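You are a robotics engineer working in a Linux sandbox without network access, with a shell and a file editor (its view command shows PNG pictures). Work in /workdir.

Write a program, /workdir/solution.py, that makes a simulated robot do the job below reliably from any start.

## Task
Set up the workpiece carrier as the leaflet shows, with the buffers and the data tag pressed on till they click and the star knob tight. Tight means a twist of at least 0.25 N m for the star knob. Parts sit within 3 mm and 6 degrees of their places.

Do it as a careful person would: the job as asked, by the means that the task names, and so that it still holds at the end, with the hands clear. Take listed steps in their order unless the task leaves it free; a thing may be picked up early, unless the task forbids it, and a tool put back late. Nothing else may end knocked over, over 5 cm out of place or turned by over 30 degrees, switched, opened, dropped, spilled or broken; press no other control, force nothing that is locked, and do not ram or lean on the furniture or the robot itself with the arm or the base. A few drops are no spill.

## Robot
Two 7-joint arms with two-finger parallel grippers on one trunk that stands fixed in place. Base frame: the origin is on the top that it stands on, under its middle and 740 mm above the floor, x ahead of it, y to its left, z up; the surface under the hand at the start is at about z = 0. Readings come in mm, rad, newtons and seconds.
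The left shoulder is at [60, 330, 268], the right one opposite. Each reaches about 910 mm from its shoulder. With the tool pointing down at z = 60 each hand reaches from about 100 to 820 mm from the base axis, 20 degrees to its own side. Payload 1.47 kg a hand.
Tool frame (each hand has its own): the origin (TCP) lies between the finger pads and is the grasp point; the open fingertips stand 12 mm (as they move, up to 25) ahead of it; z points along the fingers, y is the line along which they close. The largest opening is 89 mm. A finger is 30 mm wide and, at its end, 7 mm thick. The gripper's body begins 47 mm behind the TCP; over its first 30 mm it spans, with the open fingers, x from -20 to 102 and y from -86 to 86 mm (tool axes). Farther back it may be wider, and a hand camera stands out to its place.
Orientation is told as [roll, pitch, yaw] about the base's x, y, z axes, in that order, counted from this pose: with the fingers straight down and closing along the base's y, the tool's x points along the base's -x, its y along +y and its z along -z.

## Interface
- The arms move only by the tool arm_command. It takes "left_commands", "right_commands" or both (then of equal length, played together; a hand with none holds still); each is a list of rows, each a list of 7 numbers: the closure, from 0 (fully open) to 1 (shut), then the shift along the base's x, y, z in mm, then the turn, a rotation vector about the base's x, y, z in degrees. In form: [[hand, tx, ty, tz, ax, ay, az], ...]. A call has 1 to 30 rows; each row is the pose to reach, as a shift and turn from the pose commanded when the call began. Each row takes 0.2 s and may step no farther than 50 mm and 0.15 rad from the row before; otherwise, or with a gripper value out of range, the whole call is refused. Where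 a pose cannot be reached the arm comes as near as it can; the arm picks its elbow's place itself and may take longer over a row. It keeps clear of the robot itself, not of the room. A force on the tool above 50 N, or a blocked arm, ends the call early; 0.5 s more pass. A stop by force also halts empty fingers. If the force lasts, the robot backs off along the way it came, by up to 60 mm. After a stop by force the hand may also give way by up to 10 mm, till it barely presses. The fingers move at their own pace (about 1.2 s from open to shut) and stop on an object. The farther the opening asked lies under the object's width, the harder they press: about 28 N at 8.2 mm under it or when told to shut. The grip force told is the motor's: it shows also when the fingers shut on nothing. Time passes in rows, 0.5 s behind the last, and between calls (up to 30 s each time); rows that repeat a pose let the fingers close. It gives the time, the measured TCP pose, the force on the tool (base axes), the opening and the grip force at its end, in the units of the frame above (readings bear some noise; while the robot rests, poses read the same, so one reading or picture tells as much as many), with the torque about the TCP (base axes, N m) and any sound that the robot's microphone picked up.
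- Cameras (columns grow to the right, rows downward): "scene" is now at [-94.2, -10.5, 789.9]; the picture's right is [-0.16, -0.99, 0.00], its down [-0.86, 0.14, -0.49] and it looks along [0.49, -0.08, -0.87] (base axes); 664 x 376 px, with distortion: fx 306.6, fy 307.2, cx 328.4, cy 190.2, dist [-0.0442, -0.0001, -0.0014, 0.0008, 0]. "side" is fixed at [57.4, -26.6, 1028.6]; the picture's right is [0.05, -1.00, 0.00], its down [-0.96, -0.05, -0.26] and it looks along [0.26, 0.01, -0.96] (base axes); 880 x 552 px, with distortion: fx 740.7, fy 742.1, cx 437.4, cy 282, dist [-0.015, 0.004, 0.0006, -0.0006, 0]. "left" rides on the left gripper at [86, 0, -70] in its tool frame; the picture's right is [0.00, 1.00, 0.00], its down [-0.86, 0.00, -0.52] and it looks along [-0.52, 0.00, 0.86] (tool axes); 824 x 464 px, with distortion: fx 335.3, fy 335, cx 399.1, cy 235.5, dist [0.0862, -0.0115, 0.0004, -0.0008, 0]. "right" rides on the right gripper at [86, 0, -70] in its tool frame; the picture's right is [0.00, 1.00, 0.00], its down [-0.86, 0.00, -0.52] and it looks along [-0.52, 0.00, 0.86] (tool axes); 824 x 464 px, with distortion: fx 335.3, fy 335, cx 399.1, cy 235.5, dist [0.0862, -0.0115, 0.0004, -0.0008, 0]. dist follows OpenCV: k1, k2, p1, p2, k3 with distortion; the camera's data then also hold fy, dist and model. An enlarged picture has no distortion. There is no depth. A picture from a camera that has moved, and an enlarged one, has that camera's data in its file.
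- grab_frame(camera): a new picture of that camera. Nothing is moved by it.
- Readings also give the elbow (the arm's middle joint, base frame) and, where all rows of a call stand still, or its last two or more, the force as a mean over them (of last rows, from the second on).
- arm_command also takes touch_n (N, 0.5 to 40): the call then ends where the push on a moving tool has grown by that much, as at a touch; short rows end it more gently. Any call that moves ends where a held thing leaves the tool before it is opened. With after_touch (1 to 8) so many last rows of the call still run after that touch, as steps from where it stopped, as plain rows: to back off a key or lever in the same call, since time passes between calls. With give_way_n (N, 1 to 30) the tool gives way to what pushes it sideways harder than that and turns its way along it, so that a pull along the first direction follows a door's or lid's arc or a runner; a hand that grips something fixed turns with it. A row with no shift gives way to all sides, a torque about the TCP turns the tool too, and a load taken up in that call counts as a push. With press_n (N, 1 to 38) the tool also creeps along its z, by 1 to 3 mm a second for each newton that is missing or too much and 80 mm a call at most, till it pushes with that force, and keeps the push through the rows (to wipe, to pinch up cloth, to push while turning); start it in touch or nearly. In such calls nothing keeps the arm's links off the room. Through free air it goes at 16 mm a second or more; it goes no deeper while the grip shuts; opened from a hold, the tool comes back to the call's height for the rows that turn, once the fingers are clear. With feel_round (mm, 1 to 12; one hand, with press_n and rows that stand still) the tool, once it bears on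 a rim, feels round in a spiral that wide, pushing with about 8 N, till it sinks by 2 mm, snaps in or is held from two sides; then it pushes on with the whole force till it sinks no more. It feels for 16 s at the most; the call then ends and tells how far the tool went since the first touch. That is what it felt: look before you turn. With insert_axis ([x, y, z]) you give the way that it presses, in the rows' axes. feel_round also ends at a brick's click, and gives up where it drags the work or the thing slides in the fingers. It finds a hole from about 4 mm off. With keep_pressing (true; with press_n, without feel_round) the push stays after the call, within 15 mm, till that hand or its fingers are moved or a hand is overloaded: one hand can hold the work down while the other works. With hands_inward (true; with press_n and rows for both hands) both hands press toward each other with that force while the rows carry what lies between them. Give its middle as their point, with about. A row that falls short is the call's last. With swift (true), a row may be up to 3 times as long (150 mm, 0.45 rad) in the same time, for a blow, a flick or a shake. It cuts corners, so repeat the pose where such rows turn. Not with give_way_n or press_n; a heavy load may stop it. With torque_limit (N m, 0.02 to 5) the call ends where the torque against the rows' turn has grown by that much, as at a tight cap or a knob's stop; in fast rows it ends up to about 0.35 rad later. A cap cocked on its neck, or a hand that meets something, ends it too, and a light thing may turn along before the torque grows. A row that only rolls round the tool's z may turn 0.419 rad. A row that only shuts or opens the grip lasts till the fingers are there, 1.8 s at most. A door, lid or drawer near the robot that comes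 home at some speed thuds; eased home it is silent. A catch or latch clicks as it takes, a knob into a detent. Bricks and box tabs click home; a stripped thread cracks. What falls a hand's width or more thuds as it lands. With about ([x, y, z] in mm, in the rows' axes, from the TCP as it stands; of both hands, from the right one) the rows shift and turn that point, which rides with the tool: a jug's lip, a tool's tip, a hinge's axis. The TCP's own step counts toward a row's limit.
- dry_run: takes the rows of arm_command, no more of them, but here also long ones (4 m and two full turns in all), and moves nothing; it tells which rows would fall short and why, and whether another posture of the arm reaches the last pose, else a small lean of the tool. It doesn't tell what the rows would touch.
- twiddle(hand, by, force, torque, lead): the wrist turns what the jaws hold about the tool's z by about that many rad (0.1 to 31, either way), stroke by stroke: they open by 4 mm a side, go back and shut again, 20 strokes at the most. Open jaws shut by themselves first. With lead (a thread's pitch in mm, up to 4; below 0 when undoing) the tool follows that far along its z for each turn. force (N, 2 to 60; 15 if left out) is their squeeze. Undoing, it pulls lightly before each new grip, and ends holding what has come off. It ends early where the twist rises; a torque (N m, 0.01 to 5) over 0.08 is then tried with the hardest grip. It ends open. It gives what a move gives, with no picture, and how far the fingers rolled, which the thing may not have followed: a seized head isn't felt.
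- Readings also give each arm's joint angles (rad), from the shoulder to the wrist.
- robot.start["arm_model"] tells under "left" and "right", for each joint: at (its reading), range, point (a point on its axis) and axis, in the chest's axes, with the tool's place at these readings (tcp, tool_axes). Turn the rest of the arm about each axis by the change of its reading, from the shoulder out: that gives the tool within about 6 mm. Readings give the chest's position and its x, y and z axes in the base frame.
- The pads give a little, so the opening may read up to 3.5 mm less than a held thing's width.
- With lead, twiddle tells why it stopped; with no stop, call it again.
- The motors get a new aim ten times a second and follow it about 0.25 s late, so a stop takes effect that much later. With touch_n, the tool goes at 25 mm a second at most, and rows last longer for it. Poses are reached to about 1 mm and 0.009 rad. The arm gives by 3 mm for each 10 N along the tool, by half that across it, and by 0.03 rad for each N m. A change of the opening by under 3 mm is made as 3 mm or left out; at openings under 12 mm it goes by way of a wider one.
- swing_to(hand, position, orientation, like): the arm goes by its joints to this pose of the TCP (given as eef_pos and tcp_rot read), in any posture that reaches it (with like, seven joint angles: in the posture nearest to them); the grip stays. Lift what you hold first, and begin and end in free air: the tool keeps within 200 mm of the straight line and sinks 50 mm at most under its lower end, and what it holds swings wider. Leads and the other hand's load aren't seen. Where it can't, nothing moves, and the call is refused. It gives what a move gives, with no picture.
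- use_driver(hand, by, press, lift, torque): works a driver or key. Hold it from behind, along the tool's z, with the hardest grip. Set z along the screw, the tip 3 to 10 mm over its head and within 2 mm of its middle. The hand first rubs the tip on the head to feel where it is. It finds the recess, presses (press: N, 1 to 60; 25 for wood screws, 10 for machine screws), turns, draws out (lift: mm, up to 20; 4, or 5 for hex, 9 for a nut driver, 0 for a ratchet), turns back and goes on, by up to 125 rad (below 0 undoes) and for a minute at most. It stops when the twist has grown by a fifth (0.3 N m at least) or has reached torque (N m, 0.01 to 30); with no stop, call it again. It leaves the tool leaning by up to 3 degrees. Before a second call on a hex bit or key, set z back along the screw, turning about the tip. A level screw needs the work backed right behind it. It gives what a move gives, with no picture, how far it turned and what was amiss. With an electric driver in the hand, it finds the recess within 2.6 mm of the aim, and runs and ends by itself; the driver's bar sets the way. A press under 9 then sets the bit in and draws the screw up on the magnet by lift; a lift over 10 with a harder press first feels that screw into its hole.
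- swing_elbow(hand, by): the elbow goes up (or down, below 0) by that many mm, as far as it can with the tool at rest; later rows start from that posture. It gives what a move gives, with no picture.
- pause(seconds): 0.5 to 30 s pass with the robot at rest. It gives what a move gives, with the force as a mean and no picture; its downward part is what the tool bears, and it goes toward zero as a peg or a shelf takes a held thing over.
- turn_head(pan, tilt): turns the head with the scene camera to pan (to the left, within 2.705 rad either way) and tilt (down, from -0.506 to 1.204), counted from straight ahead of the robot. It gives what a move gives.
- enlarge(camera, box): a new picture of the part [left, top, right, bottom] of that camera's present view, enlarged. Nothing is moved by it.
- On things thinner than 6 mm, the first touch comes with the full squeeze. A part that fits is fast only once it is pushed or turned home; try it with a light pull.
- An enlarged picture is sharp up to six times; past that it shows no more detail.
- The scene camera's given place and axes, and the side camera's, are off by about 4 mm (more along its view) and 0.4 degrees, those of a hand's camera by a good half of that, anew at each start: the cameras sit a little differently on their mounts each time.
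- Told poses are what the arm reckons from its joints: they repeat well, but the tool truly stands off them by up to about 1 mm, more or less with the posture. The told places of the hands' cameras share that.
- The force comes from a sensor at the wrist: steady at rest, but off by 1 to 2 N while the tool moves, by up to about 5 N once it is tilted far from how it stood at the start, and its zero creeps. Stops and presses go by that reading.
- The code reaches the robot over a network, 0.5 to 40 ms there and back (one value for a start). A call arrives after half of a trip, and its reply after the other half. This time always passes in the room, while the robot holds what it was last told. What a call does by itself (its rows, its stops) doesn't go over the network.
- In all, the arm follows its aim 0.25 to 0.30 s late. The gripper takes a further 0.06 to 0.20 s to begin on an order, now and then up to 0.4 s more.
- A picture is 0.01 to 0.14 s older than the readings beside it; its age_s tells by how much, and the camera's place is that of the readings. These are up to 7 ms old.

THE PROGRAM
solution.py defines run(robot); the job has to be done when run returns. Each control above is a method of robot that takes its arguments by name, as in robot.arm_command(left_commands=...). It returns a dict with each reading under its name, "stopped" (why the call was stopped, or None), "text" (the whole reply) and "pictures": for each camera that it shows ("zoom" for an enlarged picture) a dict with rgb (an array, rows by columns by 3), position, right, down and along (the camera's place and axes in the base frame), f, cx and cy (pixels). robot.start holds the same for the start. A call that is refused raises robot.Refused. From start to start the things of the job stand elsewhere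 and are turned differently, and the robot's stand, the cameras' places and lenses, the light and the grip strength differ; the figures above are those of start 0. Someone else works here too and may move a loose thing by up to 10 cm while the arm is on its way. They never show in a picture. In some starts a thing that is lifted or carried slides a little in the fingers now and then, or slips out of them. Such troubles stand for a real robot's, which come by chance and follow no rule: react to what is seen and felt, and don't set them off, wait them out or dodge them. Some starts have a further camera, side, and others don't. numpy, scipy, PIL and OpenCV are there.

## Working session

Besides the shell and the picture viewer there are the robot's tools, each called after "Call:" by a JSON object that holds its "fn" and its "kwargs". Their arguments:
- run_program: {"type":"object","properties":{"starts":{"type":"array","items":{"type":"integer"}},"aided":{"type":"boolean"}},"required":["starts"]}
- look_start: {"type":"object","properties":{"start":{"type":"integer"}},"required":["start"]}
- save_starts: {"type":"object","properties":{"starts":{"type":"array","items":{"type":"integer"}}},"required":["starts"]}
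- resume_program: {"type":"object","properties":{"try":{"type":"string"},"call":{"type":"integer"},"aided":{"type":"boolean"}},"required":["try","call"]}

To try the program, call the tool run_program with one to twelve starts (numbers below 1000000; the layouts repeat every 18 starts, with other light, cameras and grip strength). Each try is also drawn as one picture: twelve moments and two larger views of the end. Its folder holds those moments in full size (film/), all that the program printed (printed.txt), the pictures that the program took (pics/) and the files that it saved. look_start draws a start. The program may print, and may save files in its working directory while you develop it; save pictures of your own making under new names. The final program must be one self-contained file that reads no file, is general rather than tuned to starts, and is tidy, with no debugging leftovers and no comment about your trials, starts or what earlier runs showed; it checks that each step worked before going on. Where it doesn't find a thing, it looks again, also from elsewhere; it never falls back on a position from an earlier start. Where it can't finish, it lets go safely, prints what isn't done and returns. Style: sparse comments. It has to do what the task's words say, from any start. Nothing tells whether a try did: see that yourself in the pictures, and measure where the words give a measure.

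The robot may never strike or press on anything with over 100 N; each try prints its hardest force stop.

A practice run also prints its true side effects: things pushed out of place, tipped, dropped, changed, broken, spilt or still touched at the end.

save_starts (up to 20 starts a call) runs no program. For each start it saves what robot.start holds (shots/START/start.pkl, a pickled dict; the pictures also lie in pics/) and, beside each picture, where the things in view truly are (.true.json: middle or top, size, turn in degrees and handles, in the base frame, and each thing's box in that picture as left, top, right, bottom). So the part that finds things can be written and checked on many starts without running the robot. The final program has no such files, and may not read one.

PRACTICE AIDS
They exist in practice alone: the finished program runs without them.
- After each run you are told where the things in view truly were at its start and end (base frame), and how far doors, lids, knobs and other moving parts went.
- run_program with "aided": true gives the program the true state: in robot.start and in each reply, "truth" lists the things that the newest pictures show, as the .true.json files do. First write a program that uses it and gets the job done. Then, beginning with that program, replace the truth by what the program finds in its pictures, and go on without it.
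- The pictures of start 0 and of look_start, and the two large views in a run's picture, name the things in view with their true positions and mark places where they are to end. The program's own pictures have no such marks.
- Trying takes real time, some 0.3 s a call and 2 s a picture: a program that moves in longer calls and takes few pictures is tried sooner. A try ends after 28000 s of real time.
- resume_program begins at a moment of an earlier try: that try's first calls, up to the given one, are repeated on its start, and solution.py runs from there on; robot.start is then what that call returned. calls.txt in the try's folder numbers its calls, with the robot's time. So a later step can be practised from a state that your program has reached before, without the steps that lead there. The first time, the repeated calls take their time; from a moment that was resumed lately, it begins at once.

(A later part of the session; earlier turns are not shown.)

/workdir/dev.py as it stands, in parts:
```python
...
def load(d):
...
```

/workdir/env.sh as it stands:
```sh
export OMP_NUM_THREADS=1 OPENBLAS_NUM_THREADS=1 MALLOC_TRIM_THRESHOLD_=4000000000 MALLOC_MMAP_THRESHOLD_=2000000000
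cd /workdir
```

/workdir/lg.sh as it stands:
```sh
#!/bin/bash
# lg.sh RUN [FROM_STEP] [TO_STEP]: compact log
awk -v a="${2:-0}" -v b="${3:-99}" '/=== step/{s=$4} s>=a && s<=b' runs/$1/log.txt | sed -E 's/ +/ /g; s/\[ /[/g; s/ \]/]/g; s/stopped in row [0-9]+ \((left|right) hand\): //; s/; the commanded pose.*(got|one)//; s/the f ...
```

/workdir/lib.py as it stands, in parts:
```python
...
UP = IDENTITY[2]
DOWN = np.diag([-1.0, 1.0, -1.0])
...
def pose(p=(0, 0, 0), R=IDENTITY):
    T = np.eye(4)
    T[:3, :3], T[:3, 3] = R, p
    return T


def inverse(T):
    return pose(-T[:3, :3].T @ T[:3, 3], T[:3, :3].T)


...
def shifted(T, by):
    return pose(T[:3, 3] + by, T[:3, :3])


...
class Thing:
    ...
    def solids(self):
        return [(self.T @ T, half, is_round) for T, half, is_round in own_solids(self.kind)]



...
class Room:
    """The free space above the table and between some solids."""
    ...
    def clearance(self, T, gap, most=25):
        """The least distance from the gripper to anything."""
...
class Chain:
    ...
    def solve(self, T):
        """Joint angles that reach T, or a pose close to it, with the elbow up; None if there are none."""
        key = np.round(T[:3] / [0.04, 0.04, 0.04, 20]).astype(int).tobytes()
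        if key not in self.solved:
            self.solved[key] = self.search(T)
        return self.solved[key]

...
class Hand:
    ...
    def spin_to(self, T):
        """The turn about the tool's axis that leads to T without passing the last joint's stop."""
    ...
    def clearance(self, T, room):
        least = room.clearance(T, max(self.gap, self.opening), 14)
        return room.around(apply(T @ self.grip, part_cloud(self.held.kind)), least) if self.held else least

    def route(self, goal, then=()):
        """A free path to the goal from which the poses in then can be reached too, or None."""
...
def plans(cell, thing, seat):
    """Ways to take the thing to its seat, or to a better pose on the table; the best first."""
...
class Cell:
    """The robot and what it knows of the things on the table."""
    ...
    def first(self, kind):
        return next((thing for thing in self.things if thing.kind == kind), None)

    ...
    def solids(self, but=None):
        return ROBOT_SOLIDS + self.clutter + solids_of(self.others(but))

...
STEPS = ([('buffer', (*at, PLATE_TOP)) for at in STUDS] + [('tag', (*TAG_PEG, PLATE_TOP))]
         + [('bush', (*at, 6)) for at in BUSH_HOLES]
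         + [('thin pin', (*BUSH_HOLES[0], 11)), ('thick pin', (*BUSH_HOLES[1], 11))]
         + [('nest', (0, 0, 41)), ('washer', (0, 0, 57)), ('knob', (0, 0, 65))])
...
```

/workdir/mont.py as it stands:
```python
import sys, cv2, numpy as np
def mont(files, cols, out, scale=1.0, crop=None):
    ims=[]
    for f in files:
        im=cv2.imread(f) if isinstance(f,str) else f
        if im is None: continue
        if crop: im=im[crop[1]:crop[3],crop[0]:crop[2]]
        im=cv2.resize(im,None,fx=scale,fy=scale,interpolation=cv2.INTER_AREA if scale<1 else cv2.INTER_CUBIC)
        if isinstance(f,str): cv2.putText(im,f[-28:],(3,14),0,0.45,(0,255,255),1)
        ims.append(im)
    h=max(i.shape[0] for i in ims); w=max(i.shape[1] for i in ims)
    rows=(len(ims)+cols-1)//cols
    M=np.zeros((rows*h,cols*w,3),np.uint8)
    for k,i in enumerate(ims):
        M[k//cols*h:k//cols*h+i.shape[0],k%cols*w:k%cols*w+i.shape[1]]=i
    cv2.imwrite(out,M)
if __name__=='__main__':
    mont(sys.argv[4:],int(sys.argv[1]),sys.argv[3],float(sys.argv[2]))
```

View /workdir/v/a.png

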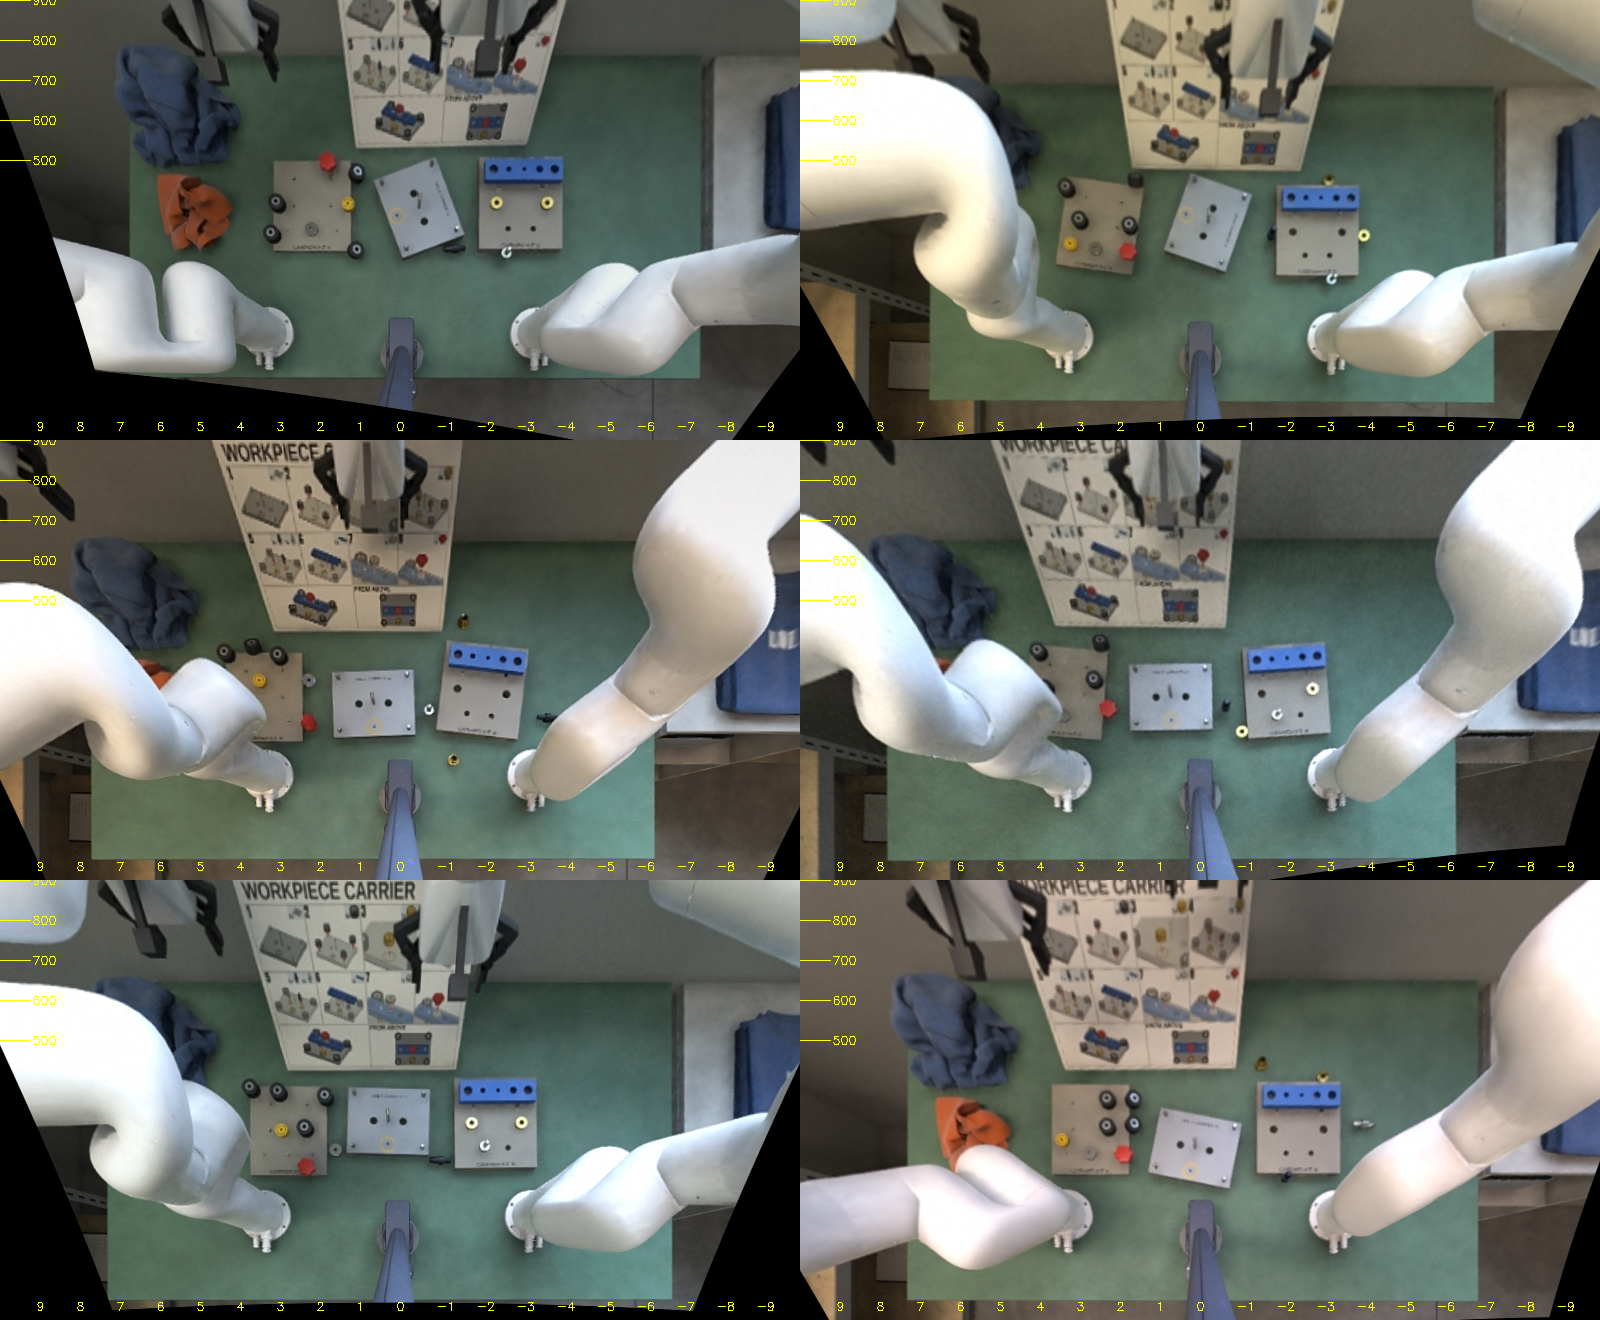

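```bash
cd /workdir && ./lg.sh 011_start40 5 8 | cut -c1-170 | head -90
```

```text
 281.0 === step 5 bush
 291.5 inspect bush [253.71 -98.21 16.95] [36, 37] [('bush', 68, 108), ('bush', 89, 39), ('bush', 59, 35), ('tag', 4, 0)]
 291.5 plan right 10.89 b 60 w 27.6 10 [-0.09 -0.14 -0.99] [500. -467. 30.] [-0. 0.82 -0.57]
 308.6 pregrasp 38 0.84 182 [-0.3 0.16 0.43]
 311.2 down [-0.2 0.65 -0.4] False [253.91 -115.27 12.95] 68
 312.6 shut 27.6 27.6 [-0.5 0.1 -0.1]
 322.1 set down [-0.2 -0.22 -0.97] True [0. -0.2 0.6]
 328.1 inspect bush [500.18 -451.04 13.1] [39, 40] [('bush', 1, 80), ('bush', 1, 79), ('bush', 5, 72), ('bush', 7, 70)]
 328.1 plan right 2.85 b 0 w 27.6 10 final [0. -0. -1.] [278. 53. 47.] [0. 0. -1.]
 332.3 pregrasp 41 0.82 182 [0.04 -0.04 0.42]
 335.7 down [-0.22 0.22 0.2] False [501.68 -451.18 11.81] 0
 336.9 shut 28.0 27.6 [-0.2 -0.7 0.]
 343.1 in hand 0.8 [0.8 0.73 0.73 0.32 0.73 0.73 0.27] [0.46 0.84 -0.88] 0.3
 343.1 carrier 42 0.83 324 [1.81 -0.53 0.82] 0.04
 348.2 lower [-0.06 0.6 0.44] True
 350.5 carrier 43 0.76 381 [0.42 0.49 0.83] 0.03
 350.5 seat bush 0.85 [-0.1 -0.02 -0.36] 0.1
 350.5 === step 6 bush
 356.3 inspect bush [239.4 -387.43 12.15] [44, 45] [('bush', 180, 105), ('bush', 180, 105), ('bush', 175, 74), ('bush', 166, 10)]
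 356.3 plan right 18.63 b 150 w 17.7 10 [-0.5 -0.01 -0.87] [500. -480. 30.] [-0. 0.71 -0.71]
 368.4 pregrasp 46 0.88 231 [0.95 1.11 1.]
 371.2 down [0.42 -0.07 -0.07] False [238.17 -387.99 11.07] 180
 372.5 shut 17.5 17.7 [0.1 0.1 0.]
 383.8 set down [0.1 0.72 1.05] False [-0.3 0.1 0.4]
 389.4 inspect bush [499.91 -452.93 15.92] [47, 48] [('bush', 90, 81), ('tag', 86, 16), ('bush', 105, 15), ('tag', 90, 11)]
 389.4 plan right 11.34 b 60 w 27.6 10 [0.19 -0.48 -0.86] [500. -473. 28.] [-0. 0.82 -0.57]
 397.4 pregrasp 49 0.82 183 [0.05 1.03 1.83]
 400.0 down [0.09 -0.28 -0.2] False [502.27 -455.9 13.6] 89
 401.4 shut 28.0 27.6 [-0.1 0. 0.1]
 410.6 set down [-0.3 -0.06 0.38] False [-0.1 -0.1 -0.8]
 417.6 TROUBLE right hand the arm was blocked (hand on something outside)
 453.9 things nest 386,-235,39 t0 s92; carrier 276,15,10 t0 s62; board B 321,-234,12 t0 s93; board A 319,270,5 t0 s57; leaflet 478,-57,132 t0 s0; knob 237,204,28 t5 s64; 
 483.6 inspect bush [502.18 -452.35 11.82] [55, 56] [('bush', 1, 91), ('bush', 0, 91), ('bush', 2, 88), ('bush', 3, 86)]
 483.6 plan right 2.57 b 0 w 27.6 10 final [0. -0. -1.] [274. -21. 47.] [0. -0. -1.]
 486.5 pregrasp 57 0.78 180 [0.07 0.09 0.2]
 489.2 down [0.01 0.06 -0.2] False [500.81 -452.24 11.62] 0
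 490.6 shut 27.6 27.6 [0.1 -0.4 -0.1]
 496.6 in hand 0.81 [0.81 0.74 0.33 0.27 0.28 0.74 0.2] [0.1 0.88 -0.28] 0.1
 496.6 carrier 58 0.81 419 [0.68 1.25 0.41] -0.08
 501.7 lower [0.4 0.36 -0.22] True
 504.4 carrier 59 0.8 396 [-0.22 0.09 0.55] 0.04
 504.4 seat bush 0.87 [0.27 -0.05 -0.03] 0.1
 504.4 === step 7 thin pin
 512.4 inspect thin pin [484.49 -279.5 10.58] [60, 61] [('thin pin', 90, 104), ('thin pin', 91, 103), ('thin pin', 90, 85), ('thin pin', 90, 83)]
 512.4 plan right 14.73 b -90 w 11.7 10 [-0.08 0.15 -0.99] [513. -526. 30.] [0. 0. -1.]
 527.5 pregrasp 62 0.61 208 [-0.16 -0.45 0.63]
 530.1 down [-0.5 0.13 -0.24] False [484.45 -279.72 11.98] 91
 531.3 shut 11.9 11.7 [-0.1 -0.6 -0.5]
 533.2 TROUBLE there is no way to carry the thin pin
 538.0 set down [-0.3 -0.2 -0.1] True [0. -0.2 -0.1]
 578.0 things nest 386,-234,39 t0 s92; carrier 276,15,10 t0 s58; board B 321,-234,12 t0 s93; board A 319,269,5 t0 s58; leaflet 477,-57,132 t0 s0; knob 238,205,26 t2 s64; 
 604.8 inspect thin pin [482.39 -275.39 12.86] [67, 68] [('thin pin', 90, 96), ('thin pin', 90, 82), ('thin pin', 90, 82), ('thin pin', 90, 26)]
 604.8 plan right 15.31 b -90 w 11.7 10 [0.16 -0.33 -0.93] [524. -450. 32.] [0. 0. -1.]
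 616.6 pregrasp 69 0.7 196 [-0.45 0.62 0.37]
 619.3 down [-0.85 -0.52 -0.45] False [484.9 -279.26 11.43] 90
 620.7 shut 11.5 11.7 [-0.1 -0.6 -0.1]
 622.6 TROUBLE there is no way to carry the thin pin
 627.4 set down [0. 0.1 -0.1] True [0.2 -0.2 -0.3]
 669.1 things nest 386,-234,36 t0 s92; carrier 276,16,10 t0 s57; board B 321,-234,11 t0 s91; board A 319,270,6 t0 s57; leaflet 476,-54,132 t0 s0; knob 239,205,26 t0 s82; 
 701.0 inspect thin pin [480.39 -277.21 11.75] [74, 75] [('thin pin', 90, 96), ('thin pin', 91, 82), ('thin pin', 91, 82), ('thin pin', 95, 23)]
 701.0 plan right 15.35 b 90 w 11.7 10 NOPATH [-0.17 0.34 -0.92] [524. -450. 34.] [-0. 0. -1.]
 701.0 plan right 15.87 b 90 w 11.7 10 NOPATH [-0.17 0.34 -0.92] [524. -450. 35.] [-0. 0. -1.]
 701.0 plan right 16.35 b -90 w 11.7 10 [-0.06 0.12 -0.99] [524. -450. 30.] [0. 0. -1.]
 718.3 pregrasp 76 0.61 208 [0.08 -0.45 1.29]
 721.0 down [-0.48 0.98 0.61] False [485.85 -279.57 11.27] 90
 722.4 shut 11.9 11.7 [0. -0.4 -0.5]
 724.3 TROUBLE there is no way to carry the thin pin
 729.2 set down [0. 0.1 0.] True [0. -0.4 0.2]
 769.5 things nest 386,-234,38 t0 s94; carrier 276,16,10 t0 s57; board B 321,-234,12 t0 s91; board A 319,269,5 t0 s59; leaflet 476,-56,132 t0 s0; knob 238,206,26 t3 s98; 
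 804.0 inspect thin pin [486.47 -279.44 9.89] [81, 82] [('thin pin', 90, 94), ('thin pin', 90, 93), ('thin pin', 90, 83), ('thin pin', 90, 81)]
 804.0 plan right 15.03 b 90 w 11.7 10 NOPATH [-0.15 0.3 -0.94] [500. -426. 32.] [-0. 0. -1.]
 804.0 plan right 15.09 b 90 w 11.7 10 NOPATH [-0.15 0.3 -0.94] [500. -426. 34.] [-0. 0. -1.]
 804.0 plan right 15.61 b 90 w 11.7 10 NOPATH [-0.15 0.3 -0.94] [500. -426. 35.] [-0. 0. -1.]
 804.0 plan right 16.67 b 100 w 11.7 5 [0. 0.38 -0.93] [500. -422. 33.] [0. -0.17 -0.98]
 822.4 pregrasp 83 0.74 199 [0.24 -0.62 0.41]
 825.0 down [0.06 -0.31 0.03] False [486.07 -279.74 11.6] 90
 826.2 shut 11.9 11.7 [0.1 -0.4 -0.7]
 828.1 TROUBLE there is no way to carry the thin pin
 832.9 set down [-0.3 0.2 -0.1] True [-0.3 -0.3 -0.1]
```

```bash
cd /workdir && for r in 44 46 50; do echo "--- $r"; grep -n -B2 -A0 -E 'limit|blocked' runs/011_start$r/trace.txt | cut -c1-135 | head -14; grep -n TROUBLE runs/011_start$r/log.txt; done
```

```text
--- 44
28- 114.0 arm_com l 1 {} [250.   46.1  67.8] F [0.1 0.6 0.4] gap 36.8 q [ 0.6 -0.1  0.4  2.7  0.1  0.6 -0.5] 
29- 117.2 arm_com l 13 {'touch_n': 6} [250.2  46.   49.9] F [0.8 0.7 0.6] gap 36.8 q [ 0.5 -0.1  0.4  2.7  0.   0.5 -0.5] stopped in ro
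30: 118.5 arm_com l 8 {'press_n': 36, 'insert_axis': [0, 0, -1]} [250.4  44.9  44.4] F [-0.7  1.5  0.9] gap 36.8 q [ 0.5 -0.   0.5  2.7
127: 469.6 TROUBLE the right hand fell short
180: 708.4 TROUBLE the left hand fell short
181: 711.8 TROUBLE the left hand fell short
--- 46
153- 507.2 arm_com r 7 {} [ 300.7 -470.   340.3] F [0.6 0.3 0.2] gap 38.4 q [ 0.  -0.7 -0.4  2.3 -0.2  1.6  0.3] 
154- 535.0 arm_com r 6 {} [ 455.9 -458.6  170.4] F [ 0.6 -0.2  0.8] gap 38.4 q [ 0.1 -0.2 -0.4  2.4 -0.2  0.8  0.6] 
155: 536.7 arm_com r 5 {} [ 568.3 -386.1  177.3] F [-0.8 -0.1  1.1] gap 38.4 q [ 0.2  0.2 -0.3  2.   0.   0.9  0.7] stops so far: 1, th
--
164- 567.9 arm_com r 21 {} [ 299.6 -470.3  339.9] F [ 0.4 -0.1  0.8] gap 38.4 q [-0.1 -0.7 -0.3  2.3 -0.2  1.5  0.2] stops so far: 1, t
165- 590.2 arm_com r 6 {} [ 456.1 -459.5  171. ] F [0.1 0.2 0.6] gap 38.4 q [-0.  -0.2 -0.2  2.4 -0.1  0.8  0.6] stops so far: 1, the h
166: 591.9 arm_com r 5 {} [ 568.  -387.2  176.7] F [-1.3  0.7  1.2] gap 38.4 q [ 0.   0.2 -0.2  2.   0.   0.9  0.7] stops so far: 2, th
--
177- 625.3 arm_com r 8 {} [ 300.4 -469.3  339.8] F [0.2 0.2 0.9] gap 38.4 q [-0.1 -0.7 -0.3  2.3 -0.2  1.5  0.2] stops so far: 2, the h
178- 657.1 arm_com r 6 {} [ 458.9 -460.2  170.3] F [ 0.1 -0.3  0.8] gap 38.4 q [-0.1 -0.2 -0.2  2.4 -0.1  0.8  0.6] stops so far: 2, th
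179: 658.8 arm_com r 5 {} [ 569.  -388.5  176. ] F [-1.6  0.5  0.9] gap 38.4 q [ 0.   0.2 -0.1  2.  -0.   0.9  0.7] stops so far: 3, th
48: 230.7 TROUBLE the buffer is not between the fingers
95: 469.9 TROUBLE the right hand fell short
97: 536.7 TROUBLE right hand stopped in row 5 (right hand): the force on the tool passed its limit at 50 N (the readings are from after the stop); the commanded pose is now the measured one
99: 591.9 TROUBLE right hand stopped in row 5 (right hand): the force on the tool passed its limit at 50 N (the readings are from after the stop); the commanded pose is now the measured one
101: 658.8 TROUBLE right hand stopped in row 5 (right hand): the force on the tool passed its limit at 50 N (the readings are from after the stop); the commanded pose is now the measured one
--- 50
73- 244.3 arm_com l 1 {} [186.  -20.2  70.6] F [-0.2  0.1 -0.3] gap 36.0 q [ 1.3 -0.  -0.2  2.6  0.3  0.6 -1.9] 
74- 247.6 arm_com l 13 {'touch_n': 6} [186.7 -20.6  53.9] F [-0.3  0.3  1.3] gap 36.7 q [ 1.3  0.  -0.2  2.6  0.3  0.6 -2. ] stopped in
75: 248.9 arm_com l 8 {'press_n': 36, 'insert_axis': [0, 0, -1]} [186.5 -21.1  50.5] F [-0.1  0.6  0.7] gap 36.7 q [ 1.3  0.1 -0.2  2.6
--
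164- 504.1 arm_com r 7 {} [ 299.7 -470.   340.1] F [ 0.1 -0.2  0.3] gap 28.8 q [-1.6 -0.9  0.6  2.3  0.5  1.7 -0.6] stops so far: 1, th
165- 531.3 arm_com r 7 {} [ 482.6 -423.3  160.7] F [ 0.9  0.1 -0.3] gap 28.8 q [-1.6 -0.6  1.3  2.4  0.9  0.9 -0.9] stops so far: 1, th
166: 533.8 arm_com r 8 {} [ 566.9 -341.1  174.7] F [-0.3  0.5 -0.9] gap 28.8 q [-1.9 -0.5  1.7  2.   0.7  1.  -1.2] stops so far: 2, th
--
176- 592.1 arm_com r 8 {} [ 526.5 -389.8  178.5] F [ 0.  -0.2  0.1] gap 28.8 q [-1.   0.1  0.9  2.1 -0.1  0.9 -0.1] stops so far: 2, th
177- 594.3 arm_com r 7 {} [ 552.1 -251.9  180. ] F [-0.2 -0.2  0.2] gap 28.8 q [-0.8  0.3  1.1  2.  -0.3  1.  -0.4] stops so far: 2, th
178: 616.8 arm_com r 3 {} [ 529.1 -266.1  134.2] F [-0.5  0.1  0.7] gap 28.8 q [-0.7  0.4  0.9  2.  -0.4  1.1 -0.3] the right wrist lea
--
189- 652.4 arm_com r 8 {} [ 299.9 -469.4  340.2] F [ 0.1 -0.2  0.2] gap 28.8 q [-1.  -0.7  0.3  2.3  0.2  1.6 -0.3] hardest press of ba
190- 685.2 arm_com r 7 {} [ 481.2 -424.2  160.7] F [ 0.7 -0.5 -0.2] gap 28.8 q [-0.9 -0.2  0.6  2.5  0.3  0.6 -0.5] hardest press of ba
110: 467.1 TROUBLE the bush did not come along
112: 533.8 TROUBLE right hand stopped in row 8 (right hand): the force on the tool passed its limit at 51 N (the readings are from after the stop); the commanded pose is now the measured one
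116: 616.8 TROUBLE right hand stopped in row 3 (right hand): the arm was blocked (hand on something outside); the commanded pose is now the measured one
118: 687.4 TROUBLE right hand stopped in row 8 (right hand): the force on the tool passed its limit at 50 N (the readings are from after the stop); the commanded pose is now the measured one
```

```bash
cd /workdir && tr(){ awk -v a=$2 -v b=$3 '$1>=a && $1<=b' runs/011_start$1/trace.txt | sed -E 's/ +/ /g; s/\[ /[/g; s/ \]/]/g; s/; the commanded pose[^\/]*//; s/the force on the tool changed by as much as was asked/TOUCH/; s/arm_com //' | cut -c1-330; }; declare -f tr | sed 's/^tr/f/; s/011_start\$1/$1/' > tr.sh; echo 'f "$@"' >> tr.sh; chmod +x tr.sh
echo 40; tr 40 408 420; echo 44; tr 44 116 121; tr 44 460 474; tr 44 700 716; echo 46;  tr 46 222 232; tr 46 460 472; echo 50; tr 50 458 470; tr 50 612 620
```

```text
40
 408.7 r 5 {'touch_n': 5} [500.5 -472.3 35.3] F [0. -0.1 -0.8] gap 28.0 q [-1. 0.8 0.5 1.8 0.4 1.3 -2.4] 
 410.6 r 7 {'touch_n': 3} [500.3 -472.7 27.9] F [-0.1 -0.1 -0.8] gap 28.0 q [-1. 0.8 0.5 1.8 0.4 1.3 -2.4] 
 411.8 r 1 {} [500.2 -472.8 27.8] F [0. 0.2 -0.5] gap 39.2 q [-1. 0.8 0.5 1.8 0.4 1.3 -2.4] 
 412.9 r 3 {} [499.9 -518.2 58.6] F [-0.3 -0.4 -0.4] gap 39.2 q [-1.1 0.8 0.4 1.6 0.4 1.4 -2.4] 
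 414.7 r 5 {} [536.6 -583.4 139.5] F [0. 0.2 -0.4] gap 39.2 q [-1. 0.9 0.4 1.2 0.4 1.7 -2.3] 
 417.6 r 6 {} [608.2 -507.3 154.5] F [0.2 -0.1 -0.6] gap 39.2 q [-0.7 0.5 0.4 1.6 0.1 1.2 -1.9] the right wrist leant on something, up to 45 N / hardest press of base, trunk or arm so far: 39 N / stops so far: 1 / stopped in row 6 (right hand): the arm was blocked (hand on something outside)
44
 117.2 l 13 {'touch_n': 6} [250.2 46. 49.9] F [0.8 0.7 0.6] gap 36.8 q [0.5 -0.1 0.4 2.7 0. 0.5 -0.5] stopped in row 13 (left hand): TOUCH
 118.5 l 8 {'press_n': 36, 'insert_axis': [0, 0, -1]} [250.4 44.9 44.4] F [-0.7 1.5 0.9] gap 36.8 q [0.5 -0. 0.5 2.7 0. 0.5 -0.5] heard: snap / stops so far: 1, the hardest at 50 N / stopped in row 4 (left hand): the force on the tool passed its limit at 50 N (the readings are from after the stop)
 119.4 l 1 {} [250.4 44.9 44.4] F [0.1 0.3 0.1] gap 44.1 q [0.5 -0. 0.5 2.7 0. 0.5 -0.5] stops so far: 1, the hardest at 50 N
 120.5 l 3 {} [250.8 44.4 99.9] F [0.1 0.1 0.1] gap 44.1 q [0.6 -0.2 0.4 2.7 0.1 0.7 -0.6] stops so far: 1, the hardest at 50 N
 460.0 r 2 {} [299.9 -470.2 339.8] F [-0.6 0. -0.3] gap 20.8 q [-1.2 -0.8 0.5 2.3 0.3 1.6 -0.4] stops so far: 1, the hardest at 50 N
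 466.3 r 21 {} [319.7 -120.1 320.] F [-0.4 0.1 0.1] gap 31.9 q [-0.1 -1.8 1.1 2.8 1. 0.9 0.2] stops so far: 1, the hardest at 50 N
 469.6 r 9 {} [247.4 -149.3 209.9] F [-1. 0. 0.1] gap 31.9 q [1.2 -1.1 0.5 3.2 -0.7 1. 1.8] right hand out of reach, approached as far as the arm can: row 4 (row 4: the arm would meet the robot's body; short by 11.0 mm and 0.0 rad) / stops so far: 1, the hardest at 50 N
 473.9 r 18 {} [300. -470. 340.3] F [-0.8 0.2 -0.2] gap 31.9 q [0.8 -1.1 -0.7 2.2 -0.6 1.9 0.8] stops so far: 1, the hardest at 50 N
 700.0 l 8 {'touch_n': 3} [575.8 304.2 26.9] F [-0.1 -0.6 0.5] gap 40.7 q [1.2 1. -0.8 2.4 0.7 -0.5 0.7] stops so far: 1, the hardest at 50 N
 701.1 l 1 {} [575.8 304.2 26.9] F [-0.4 -0.6 0.8] gap 51.2 q [1.2 1. -0.8 2.4 0.7 -0.5 0.7] stops so far: 1, the hardest at 50 N
 702.3 l 3 {} [536.8 281.6 58.3] F [-0.4 -0.2 0.4] gap 51.2 q [1.5 0.9 -0.9 2.6 0.8 -0.4 0.6] stops so far: 1, the hardest at 50 N
 705.4 l 12 {} [570.9 390.3 180.3] F [0.4 -0.3 1.2] gap 51.2 q [1. 0.5 -1.3 1.9 0.5 1.1 0.3] stops so far: 1, the hardest at 50 N
 708.4 l 12 {} [668.1 347.3 181.2] F [-13.2 6.8 3.1] gap 51.2 q [0.5 0.6 -0.8 1.5 0.5 1.2 -1.1] stops so far: 1, the hardest at 50 N
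 711.8 l 10 {} [347.8 392.3 384.3] F [-0.3 -0.7 0.5] gap 51.2 q [0.5 -1.1 -0.4 2.4 -0.4 1.4 0.2] stops so far: 1, the hardest at 50 N
 714.3 l 6 {} [329.3 171.5 384.9] F [-0.2 -0.5 0.4] gap 51.2 q [0.6 -0.8 0.1 2.4 -0.2 1.3 0.7] stops so far: 1, the hardest at 50 N
46
 226.9 l 12 {} [407.5 194. 91.6] F [-0.1 0.3 -0.3] gap 48.0 q [-0. 0. 0.3 2.4 0.3 0.9 2.5] 
 227.9 l 1 {} [400.5 185.2 60.6] F [-0.3 0.2 -0.4] gap 48.0 q [-0. 0.1 0.3 2.5 0.4 0.7 2.5] 
 229.6 l 6 {'touch_n': 7} [395.8 181.1 39.4] F [-0.2 0.6 -0.4] gap 48.0 q [0. 0.1 0.3 2.5 0.4 0.7 2.5] 
 230.7 l 1 {} [395.8 181.3 39.3] F [0. 0.4 -0.4] gap 28.8 q [0. 0.1 0.3 2.5 0.4 0.7 2.4] 
 231.9 l 1 {} [395.7 181.3 39.3] F [-0.2 0.1 -0.4] gap 38.7 q [0. 0.1 0.3 2.5 0.4 0.7 2.4] 
 461.9 r 16 {} [547.8 -376.2 64.8] F [0.4 0. -0.4] gap 27.2 q [0.5 0.5 -0.8 2. 0.8 1. -2.4] 
 463.4 r 5 {'touch_n': 5} [548.7 -375.2 43.2] F [0.3 0. -0.2] gap 27.2 q [0.5 0.6 -0.7 2. 0.9 1. -2.4] 
 465.5 r 8 {'touch_n': 3} [548.3 -376. 37.1] F [0.2 0. 0.8] gap 27.2 q [0.5 0.6 -0.7 2. 0.9 1. -2.4] stopped in row 8 (right hand): TOUCH
 466.6 r 1 {} [548.3 -375.9 37.] F [0.2 0.1 0.2] gap 38.4 q [0.5 0.6 -0.7 2. 0.9 1. -2.4] 
 467.8 r 3 {} [547.9 -395.4 89.1] F [0.4 0. 0.] gap 38.4 q [0.5 0.5 -0.8 2. 0.8 1.1 -2.4] 
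 469.9 r 6 {} [581.6 -508.1 137.7] F [-6.2 5.4 0.2] gap 35.5 q [-0.3 0.9 -0.6 1.3 1. 1.9 -2.5] 
50
 460.7 r 8 {} [497.7 -288.4 80.3] F [-0.7 -0.3 0.3] gap 38.0 q [-1.5 -1.1 1.7 2.2 0.8 1. -1.7] stops so far: 1, the hardest at 50 N
 461.6 r 1 {} [497. -305.6 51.6] F [-0.8 -0.3 0.6] gap 38.0 q [-1.5 -1.2 1.8 2.3 0.8 0.9 -1.8] stops so far: 1, the hardest at 50 N
 463.3 r 6 {'touch_n': 7} [499.6 -316. 32.4] F [-0.7 -0.2 0.6] gap 38.0 q [-1.6 -1.2 1.8 2.3 0.8 0.8 -1.8] stops so far: 1, the hardest at 50 N
 465.0 r 1 {} [499.5 -316.1 32.3] F [-0.7 -0.3 0.8] gap 27.5 q [-1.6 -1.2 1.8 2.3 0.8 0.8 -1.8] stops so far: 1, the hardest at 50 N
 467.1 r 7 {'touch_n': 15} [500.2 -316.1 62.1] F [-0.6 -0.3 0.4] gap 18.7 q [-1.6 -1.1 1.8 2.3 0.8 0.9 -1.8] stops so far: 1, the hardest at 50 N / stopped in row 7 (right hand): the held thing left the tool
 468.0 r 1 {} [500.1 -316.1 62.1] F [-0.6 -0.3 0.4] gap 28.8 q [-1.6 -1.1 1.8 2.3 0.8 0.9 -1.8] stops so far: 1, the hardest at 50 N
 469.1 r 3 {} [497.8 -288.3 109.8] F [-0.6 -0.3 0.6] gap 28.8 q [-1.5 -1.1 1.6 2.2 0.7 1. -1.7] stops so far: 1, the hardest at 50 N
 616.8 r 3 {} [529.1 -266.1 134.2] F [-0.5 0.1 0.7] gap 28.8 q [-0.7 0.4 0.9 2. -0.4 1.1 -0.3] the right wrist leant on something, up to 41 N / hardest press of base, trunk or arm so far: 37 N / stops so far: 3, the hardest at 51 N / stopped in row 3 (right hand): the arm was blocked (hand on something outside)
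```

```bash
cd /workdir && ./lg.sh 011_start46 3 3 | cut -c1-170 | head -20;  ./lg.sh 011_start46 6 6 | cut -c1-170 | head -10; ./lg.sh 011_start50 6 6 | cut -c1-170 | head -24; ./lg.sh 011_start51 0 4 | grep -B6 TROUBLE | cut -c1-170
```

```text
 211.8 === step 3 buffer
 218.4 inspect buffer [391.33 176.82 17.97] [24, 25] [('buffer', 27, 127), ('buffer', 27, 127), ('buffer', 152, 112), ('buffer', 152, 112)]
 218.4 plan left 3.38 b -20 w 38 10 final [-0.2 -0.22 -0.95] [349. 108. 51.] [-0.13 -0.32 -0.94]
 226.9 pregrasp 26 0.9 237 [0.71 -0.31 -0.05]
 229.6 down [0.35 0.01 -0.14] False [391.75 176.2 18.4] 27
 230.7 shut 28.8 38 [0. 0.4 -0.4]
 230.7 TROUBLE the buffer is not between the fingers
 268.1 things nest 334,-234,38 t0 s92; carrier 295,9,10 t0 s78; board B 268,-234,12 t0 s83; board A 270,270,5 t0 s67; leaflet 441,35,132 t0 s0; knob 241,153,16 t55 s102; 
 302.5 inspect buffer [421.6 119.17 10.14] [31, 32] [('buffer', 1, 113), ('buffer', 1, 112), ('buffer', 178, 94), ('buffer', 178, 93)]
 302.5 plan left 1.8 b 0 w 38 10 final [-0. -0. -1.] [346. 102. 48.] [0. -0. -1.]
 308.8 pregrasp 33 0.91 237 [2.54 -0.14 0.17]
 311.3 down [0.96 -0.45 -0.06] False [421.46 118.75 10.76] 0
 312.4 shut 36.0 38 [-0.6 0.4 0.4]
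 320.0 in hand 0.88 [0.88 0.82 0.82 0.81 0.46 0.82 0.12] [-1.13 -0.11 0.64] 0.3
 320.0 carrier 34 0.88 442 [-0.47 -0.05 0.51] -0.13
 323.1 lower [0.04 0.01 10.52] True
 340.9 feel [0.74 2.71 0.32] None
 341.8 lower [0.84 2.71 0.22] False
 343.9 press [349.3 102. 44.6] True [-13.5 1.8 35.5] None
 346.9 carrier 35 0.91 459 [0.71 1.85 0.8] -0.08
 413.1 === step 6 bush
 417.6 inspect bush [394.47 -111.26 12.99] [46, 47] [('bush', 67, 85), ('bush', 68, 75), ('bush', 89, 38), ('bush', 91, 12)]
 417.6 plan right 15.06 b 110 w 27.6 10 [0.45 0.52 -0.72] [548. -376. 35.] [-0. 0.34 -0.94]
 451.7 pregrasp 48 0.84 168 [0.06 -0.22 -0.3]
 454.3 down [0.19 -0.4 -0.32] False [393.76 -112.43 12.93] 68
 455.9 shut 27.2 27.6 [0.3 0. 0.3]
 465.5 set down [-0.3 0.49 -1.89] True [0.2 0. 0.8]
 469.9 TROUBLE the right hand fell short
 507.2 things nest 334,-234,39 t0 s90; carrier 296,11,10 t0 s64; board B 269,-234,12 t0 s87; board A 270,270,5 t0 s69; leaflet 442,35,132 t0 s0; knob 241,153,16 t53 s84; 
 536.7 TROUBLE right hand the force on the tool passed its limit at 50 N (the readings are from after the stop)
 404.7 === step 6 bush
 410.3 inspect bush [441.74 -157.26 11.96] [45, 46] [('bush', 180, 113), ('bush', 180, 113), ('bush', 179, 111), ('tag', 26, 1)]
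 410.3 plan right 17.98 b 160 w 17.7 10 [-0.23 0.25 -0.94] [500. -356. 32.] [-0. 0.82 -0.57]
 428.3 pregrasp 47 0.85 233 [0.74 -0.41 0.77]
 430.9 down [0.41 0.25 0.37] False [441.97 -158.56 11.44] 180
 432.0 shut 17.6 17.7 [0. 0.1 0.3]
 444.1 set down [0. 0.25 0.42] False [1.9 -0.3 0.2]
 452.9 inspect bush [500. -332.55 15.92] [48, 49] [('bush', 90, 95), ('bush', 94, 87), ('bush', 96, 78), ('tag', 93, 23)]
 452.9 plan right 10.91 b 60 w 27.6 10 [0.05 -0.51 -0.86] [500. -350. 32.] [-0. 0.82 -0.57]
 460.7 pregrasp 50 0.83 180 [-0.92 0.35 0.75]
 463.3 down [-0.27 -0.11 0.17] False [500.01 -334.52 13.14] 90
 465.0 shut 27.5 27.6 [-0.7 -0.3 0.8]
 467.1 TROUBLE the bush did not come along
 504.1 things nest 330,-207,37 t0 s80; carrier 234,62,9 t0 s62; board B 266,-199,11 t0 s90; board A 252,337,5 t0 s62; leaflet 422,104,132 t0 s0; knob 186,229,14 t60 s79; 
 533.8 TROUBLE right hand the force on the tool passed its limit at 51 N (the readings are from after the stop)
 565.8 things nest 331,-207,37 t0 s85; carrier 234,63,9 t0 s59; board B 266,-199,11 t0 s90; board A 252,337,5 t0 s62; leaflet 421,105,132 t0 s0; knob 186,228,16 t62 s104;
 594.3 inspect bush [513.67 -290.44 5.65] [60, 61] [('bush', 180, 113), ('bush', 180, 112), ('bush', 175, 70), ('bush', 178, 47)]
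 594.3 plan right 17.59 b 160 w 17.7 10 [-0.25 -0.24 -0.94] [524. -428. 32.] [-0. 0.82 -0.57]
 616.8 TROUBLE right hand the arm was blocked (hand on something outside)
 652.4 things nest 330,-207,37 t0 s88; carrier 234,63,10 t0 s62; board B 265,-199,11 t0 s90; board A 252,337,5 t0 s66; leaflet 421,104,132 t0 s0; knob 186,228,18 t61 s114
 687.4 TROUBLE right hand the force on the tool passed its limit at 50 N (the readings are from after the stop)
 178.8 === step 2 buffer
 184.2 inspect buffer [296.48 312.18 22.61] [19, 20] [('buffer', 1, 114), ('buffer', 1, 113), ('buffer', 179, 95), ('buffer', 179, 94)]
 184.2 plan left 3.53 b -10 w 38 10 final [-0.16 0.06 -0.98] [395. -31. 52.] [-0.09 0.15 -0.98]
 189.7 pregrasp 21 0.93 231 [-0.06 0.13 -0.45]
 192.4 down [0.61 -0. 0.65] False [296.29 312.21 23.1] 0
 193.5 shut 29.2 38 [-0.1 -0.2 0.8]
 193.5 TROUBLE the buffer is not between the fingers
```

```bash
cd /workdir && . env.sh && for r in 44 50; do grep -E 'press|lower|feel|=== step|seat buffer|fasten' runs/011_start$r/log.txt | head -22 | sed -E 's/ +/ /g' | cut -c1-130; done; grep -c snap runs/011_start*/trace.txt; ./tr.sh 011_start40 526 540; cat >> dev.py <<'E'
class Dry:
    class Refused(Exception): pass
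    def dry_run(s,**k): return {'text':'ok'}
def cell_at(run,n):
    """Offline Cell in the state of logged view n."""
    s=pickle.load(open('runs/%s/v%03d.pkl'%(run,n),'rb')); z=pickle.load(open(sorted(glob.glob('runs/%s/state*.pkl'%run))[-1],'rb'))
    r=Dry(); r.start=z['start']; c=Cell(r); c.reply=s['reply']; c.clutter=s['clutter']; c.bare=z['bare']; c.calibrated=True
    for k,T,sc,seat in s['things']:
        t=Thing(k,T,sc); t.seat=seat; c.things.append(t)
    for h,d in zip(c.hands,s['hands']):
        h.mount,h.mat,h.opening,h.grip=d['mount'],d['mat'],d['opening'],d['grip']; h.held=None if d['held'] is None else c.things[d['held']]
    return c
def put(hand,T,gap=None):
    r=hand.cell.reply=dict(hand.cell.reply); r[hand.name+'_eef_pos']=T[:3,3]; r[hand.name+'_tcp_rot']=Rotation.from_matrix(T[:3,:3]@DOWN).as_euler('xyz')
    q=hand.chain.solve(T)
    if q is not None: r[hand.name+'_joint angles']=q
    if gap is not None: r[hand.name+'_finger_gap']=gap; hand.opening=gap
E
cat > t13.py <<'E'
from dev import *
c=cell_at('011_start40',62); t=c.first('thin pin'); seat=c.first('carrier').T@pose(STEPS[7][1])
p=next(plans(c,t,seat)); h=p.hand; print(p.cost,p.pick,p.place)
put(h,shifted(p.pick,UP*30),11.9); h.held=t; h.grip=inverse(p.grip.T)
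room=Room(c.solids()); print(h.clearance(h.T,room),h.clearance(shifted(p.place,UP*30),room),h.chain.solve(h.T),h.chain.solve(p.place),h.spin_to(p.place))
h.in_reach=lambda poses:print('dry',len(poses))
print(h.route(shifted(p.place,UP*30),[p.place]))
for z in range(0,200,15): print(z,round(h.clearance(shifted(h.T,UP*z),room),1),end='; ')
E
python3 t13.py
```

```text
 2.3 === step 0 buffer
 117.2 lower [-0.61 0.12 1.32] True
 118.5 press [250.4 44.9 44.4] True [-0.7 1.5 0.9] stopped in row 4 (left hand): the force on the tool passed its limit at 50 N (t
 120.5 seat buffer 0.92 [-0.14 0.1 0.2 ] 0.1
 120.5 === step 1 buffer
 142.8 lower [ 0.34 -0.06 1.57] True
 144.9 press [354.1 -89.9 44.1] True [-9.6 12.7 36.6] None
 148.1 seat buffer 0.92 [-0.01 -0.1 -0.34] 0.2
 148.1 === step 2 buffer
 168.7 lower [-0.56 -0.61 10.77] True
 172.0 feel [-0.96 0.09 -0.33] stopped in row 8 (left hand): it sank and bears again, or is held from two sides; the commanded pos
 172.7 lower [-0.86 -0.01 -0.33] False
 174.8 press [456. -11. 44.4] False [-10.6 12.1 35.8] None
 177.9 seat buffer 0.92 [ 0.05 -0.4 0.8 ] 0.0
 185.4 fasten [ 3.53 -4.18 -3.47] True
 188.2 seat buffer 0.93 [-0.06 -0.21 -0.28] 0.1
 188.2 === step 3 buffer
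 217.8 lower [ 0.46 -0.19 1.19] True
 219.9 press [356.5 118. 44.2] True [-9.2 7.9 34.3] None
 223.1 seat buffer 0.93 [ 0.18 -0.25 0.96] 0.1
 223.1 === step 4 tag
 248.3 lower [ 0.16 -0.3 0.89] True
 2.7 === step 0 buffer
 129.2 lower [ 0.32 -0.28 1.28] True
 131.3 press [292.2 -19.8 47.7] True [-4.5 13.3 34.9] None
 133.8 seat buffer 0.91 [0.11 0.01 0.37] 0.1
 133.8 === step 1 buffer
 157.9 lower [-0.14 0.17 0.75] True
 160.1 press [296.1 148.6 44.3] True [-10.2 8.3 36. ] None
 162.6 seat buffer 0.92 [0.22 0.16 1.01] 0.0
 162.6 === step 2 buffer
 186.7 lower [ 0.01 -0.17 11.49] True
 204.7 feel [ 0.51 -2.87 0.89] None
 205.7 lower [ 0.41 -3.07 0.99] True
 207.8 press [169.8 134.4 48.1] True [-5.5 10.7 35.8] None
 210.9 seat buffer 0.9 [-0.14 0.02 0.38] 0.0
 210.9 === step 3 buffer
 247.6 lower [ 0.5 -0.07 1.36] True
 248.9 press [186.5 -21.1 50.5] True [-0.1 0.6 0.7] stopped in row 5 (left hand): the force on the tool passed its limit at 50 N (
 251.2 seat buffer 0.92 [ 0.11 -0.09 -0.58] 0.1
 251.2 === step 4 tag
 282.7 lower [-0.03 -0.26 1.2 ] True
 284.9 press [175.2 54.7 46.9] True [-4.8 12.5 35.4] None
 287.3 === step 5 bush
runs/011_start29/trace.txt:4
runs/011_start40/trace.txt:5
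runs/011_start44/trace.txt:5
runs/011_start46/trace.txt:5
runs/011_start50/trace.txt:5
runs/011_start51/trace.txt:5
 527.5 r 8 {} [466.7 -302.4 84.5] F [0.3 -0.6 0.] gap 22.0 q [-0.6 0.1 0.7 2.4 0.1 0.8 2.6] hardest press of base, trunk or arm so far: 39 N / stops so far: 1
 528.4 r 1 {} [464.5 -297.2 53.1] F [0.2 -0.3 -0.6] gap 22.0 q [-0.6 0.2 0.6 2.4 0.1 0.7 2.6] hardest press of base, trunk or arm so far: 39 N / stops so far: 1
 530.1 r 6 {'touch_n': 7} [463.2 -294.3 31.2] F [0.2 -0.6 -0.5] gap 22.0 q [-0.6 0.3 0.6 2.4 0. 0.6 2.7] hardest press of base, trunk or arm so far: 39 N / stops so far: 1
 531.3 r 1 {} [462.8 -294.3 31.] F [-0.1 -0.6 -0.5] gap 11.9 q [-0.6 0.3 0.6 2.4 0. 0.6 2.7] hardest press of base, trunk or arm so far: 39 N / stops so far: 1
 533.2 r 7 {'touch_n': 15} [462.5 -294.3 61.1] F [0.4 -0.8 -1.9] gap 11.9 q [-0.6 0.2 0.6 2.4 0.1 0.7 2.6] hardest press of base, trunk or arm so far: 39 N / stops so far: 1
 534.0 r 1 {} [462.7 -294.3 61.1] F [0.4 -0.6 -1.7] gap 11.9 q [-0.6 0.2 0.6 2.4 0.1 0.7 2.6] hardest press of base, trunk or arm so far: 39 N / stops so far: 1
 535.6 r 5 {'touch_n': 5} [463.3 -294.6 39.1] F [0.3 0. -1.2] gap 11.9 q [-0.6 0.2 0.6 2.4 0. 0.6 2.7] hardest press of base, trunk or arm so far: 39 N / stops so far: 1
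 538.0 r 8 {'touch_n': 3} [463.1 -294.1 31.1] F [0. -0.2 -0.1] gap 11.9 q [-0.6 0.3 0.6 2.4 0. 0.6 2.7] hardest press of base, trunk or arm so far: 39 N / stops so far: 1 / stopped in row 8 (right hand): TOUCH
 539.0 r 1 {} [463.1 -294.1 31.] F [0.2 -0.1 -0.7] gap 22.8 q [-0.6 0.3 0.6 2.4 0. 0.6 2.7] hardest press of base, trunk or arm so far: 39 N / stops so far: 1
14.546306302702337 [[  -0.9    -0.44   -0.08  462.67]
 [  -0.44    0.88    0.15 -293.98]
 [   0.      0.17   -0.99   30.79]
 [   0.      0.      0.      1.  ]] [[   0.5     0.87    0.    512.97]
 [   0.87   -0.5     0.   -525.53]
 [  -0.      0.     -1.     30.02]
 [   0.      0.      0.      1.  ]]
5.12329578814609 14.0 [ 0.03  0.13 -0.    2.41  0.25  0.68  2.51] [-0.41  0.4  -0.    2.16  0.    0.59 -1.45] 3.7285582723558455
None
0 5.1; 15 0.7; 30 -0.3; 45 -0.8; 60 2.7; 75 7.7; 90 12.8; 105 14.0; 120 14.0; 135 14.0; 150 14.0; 165 14.0; 180 14.0; 195 14.0; 
```

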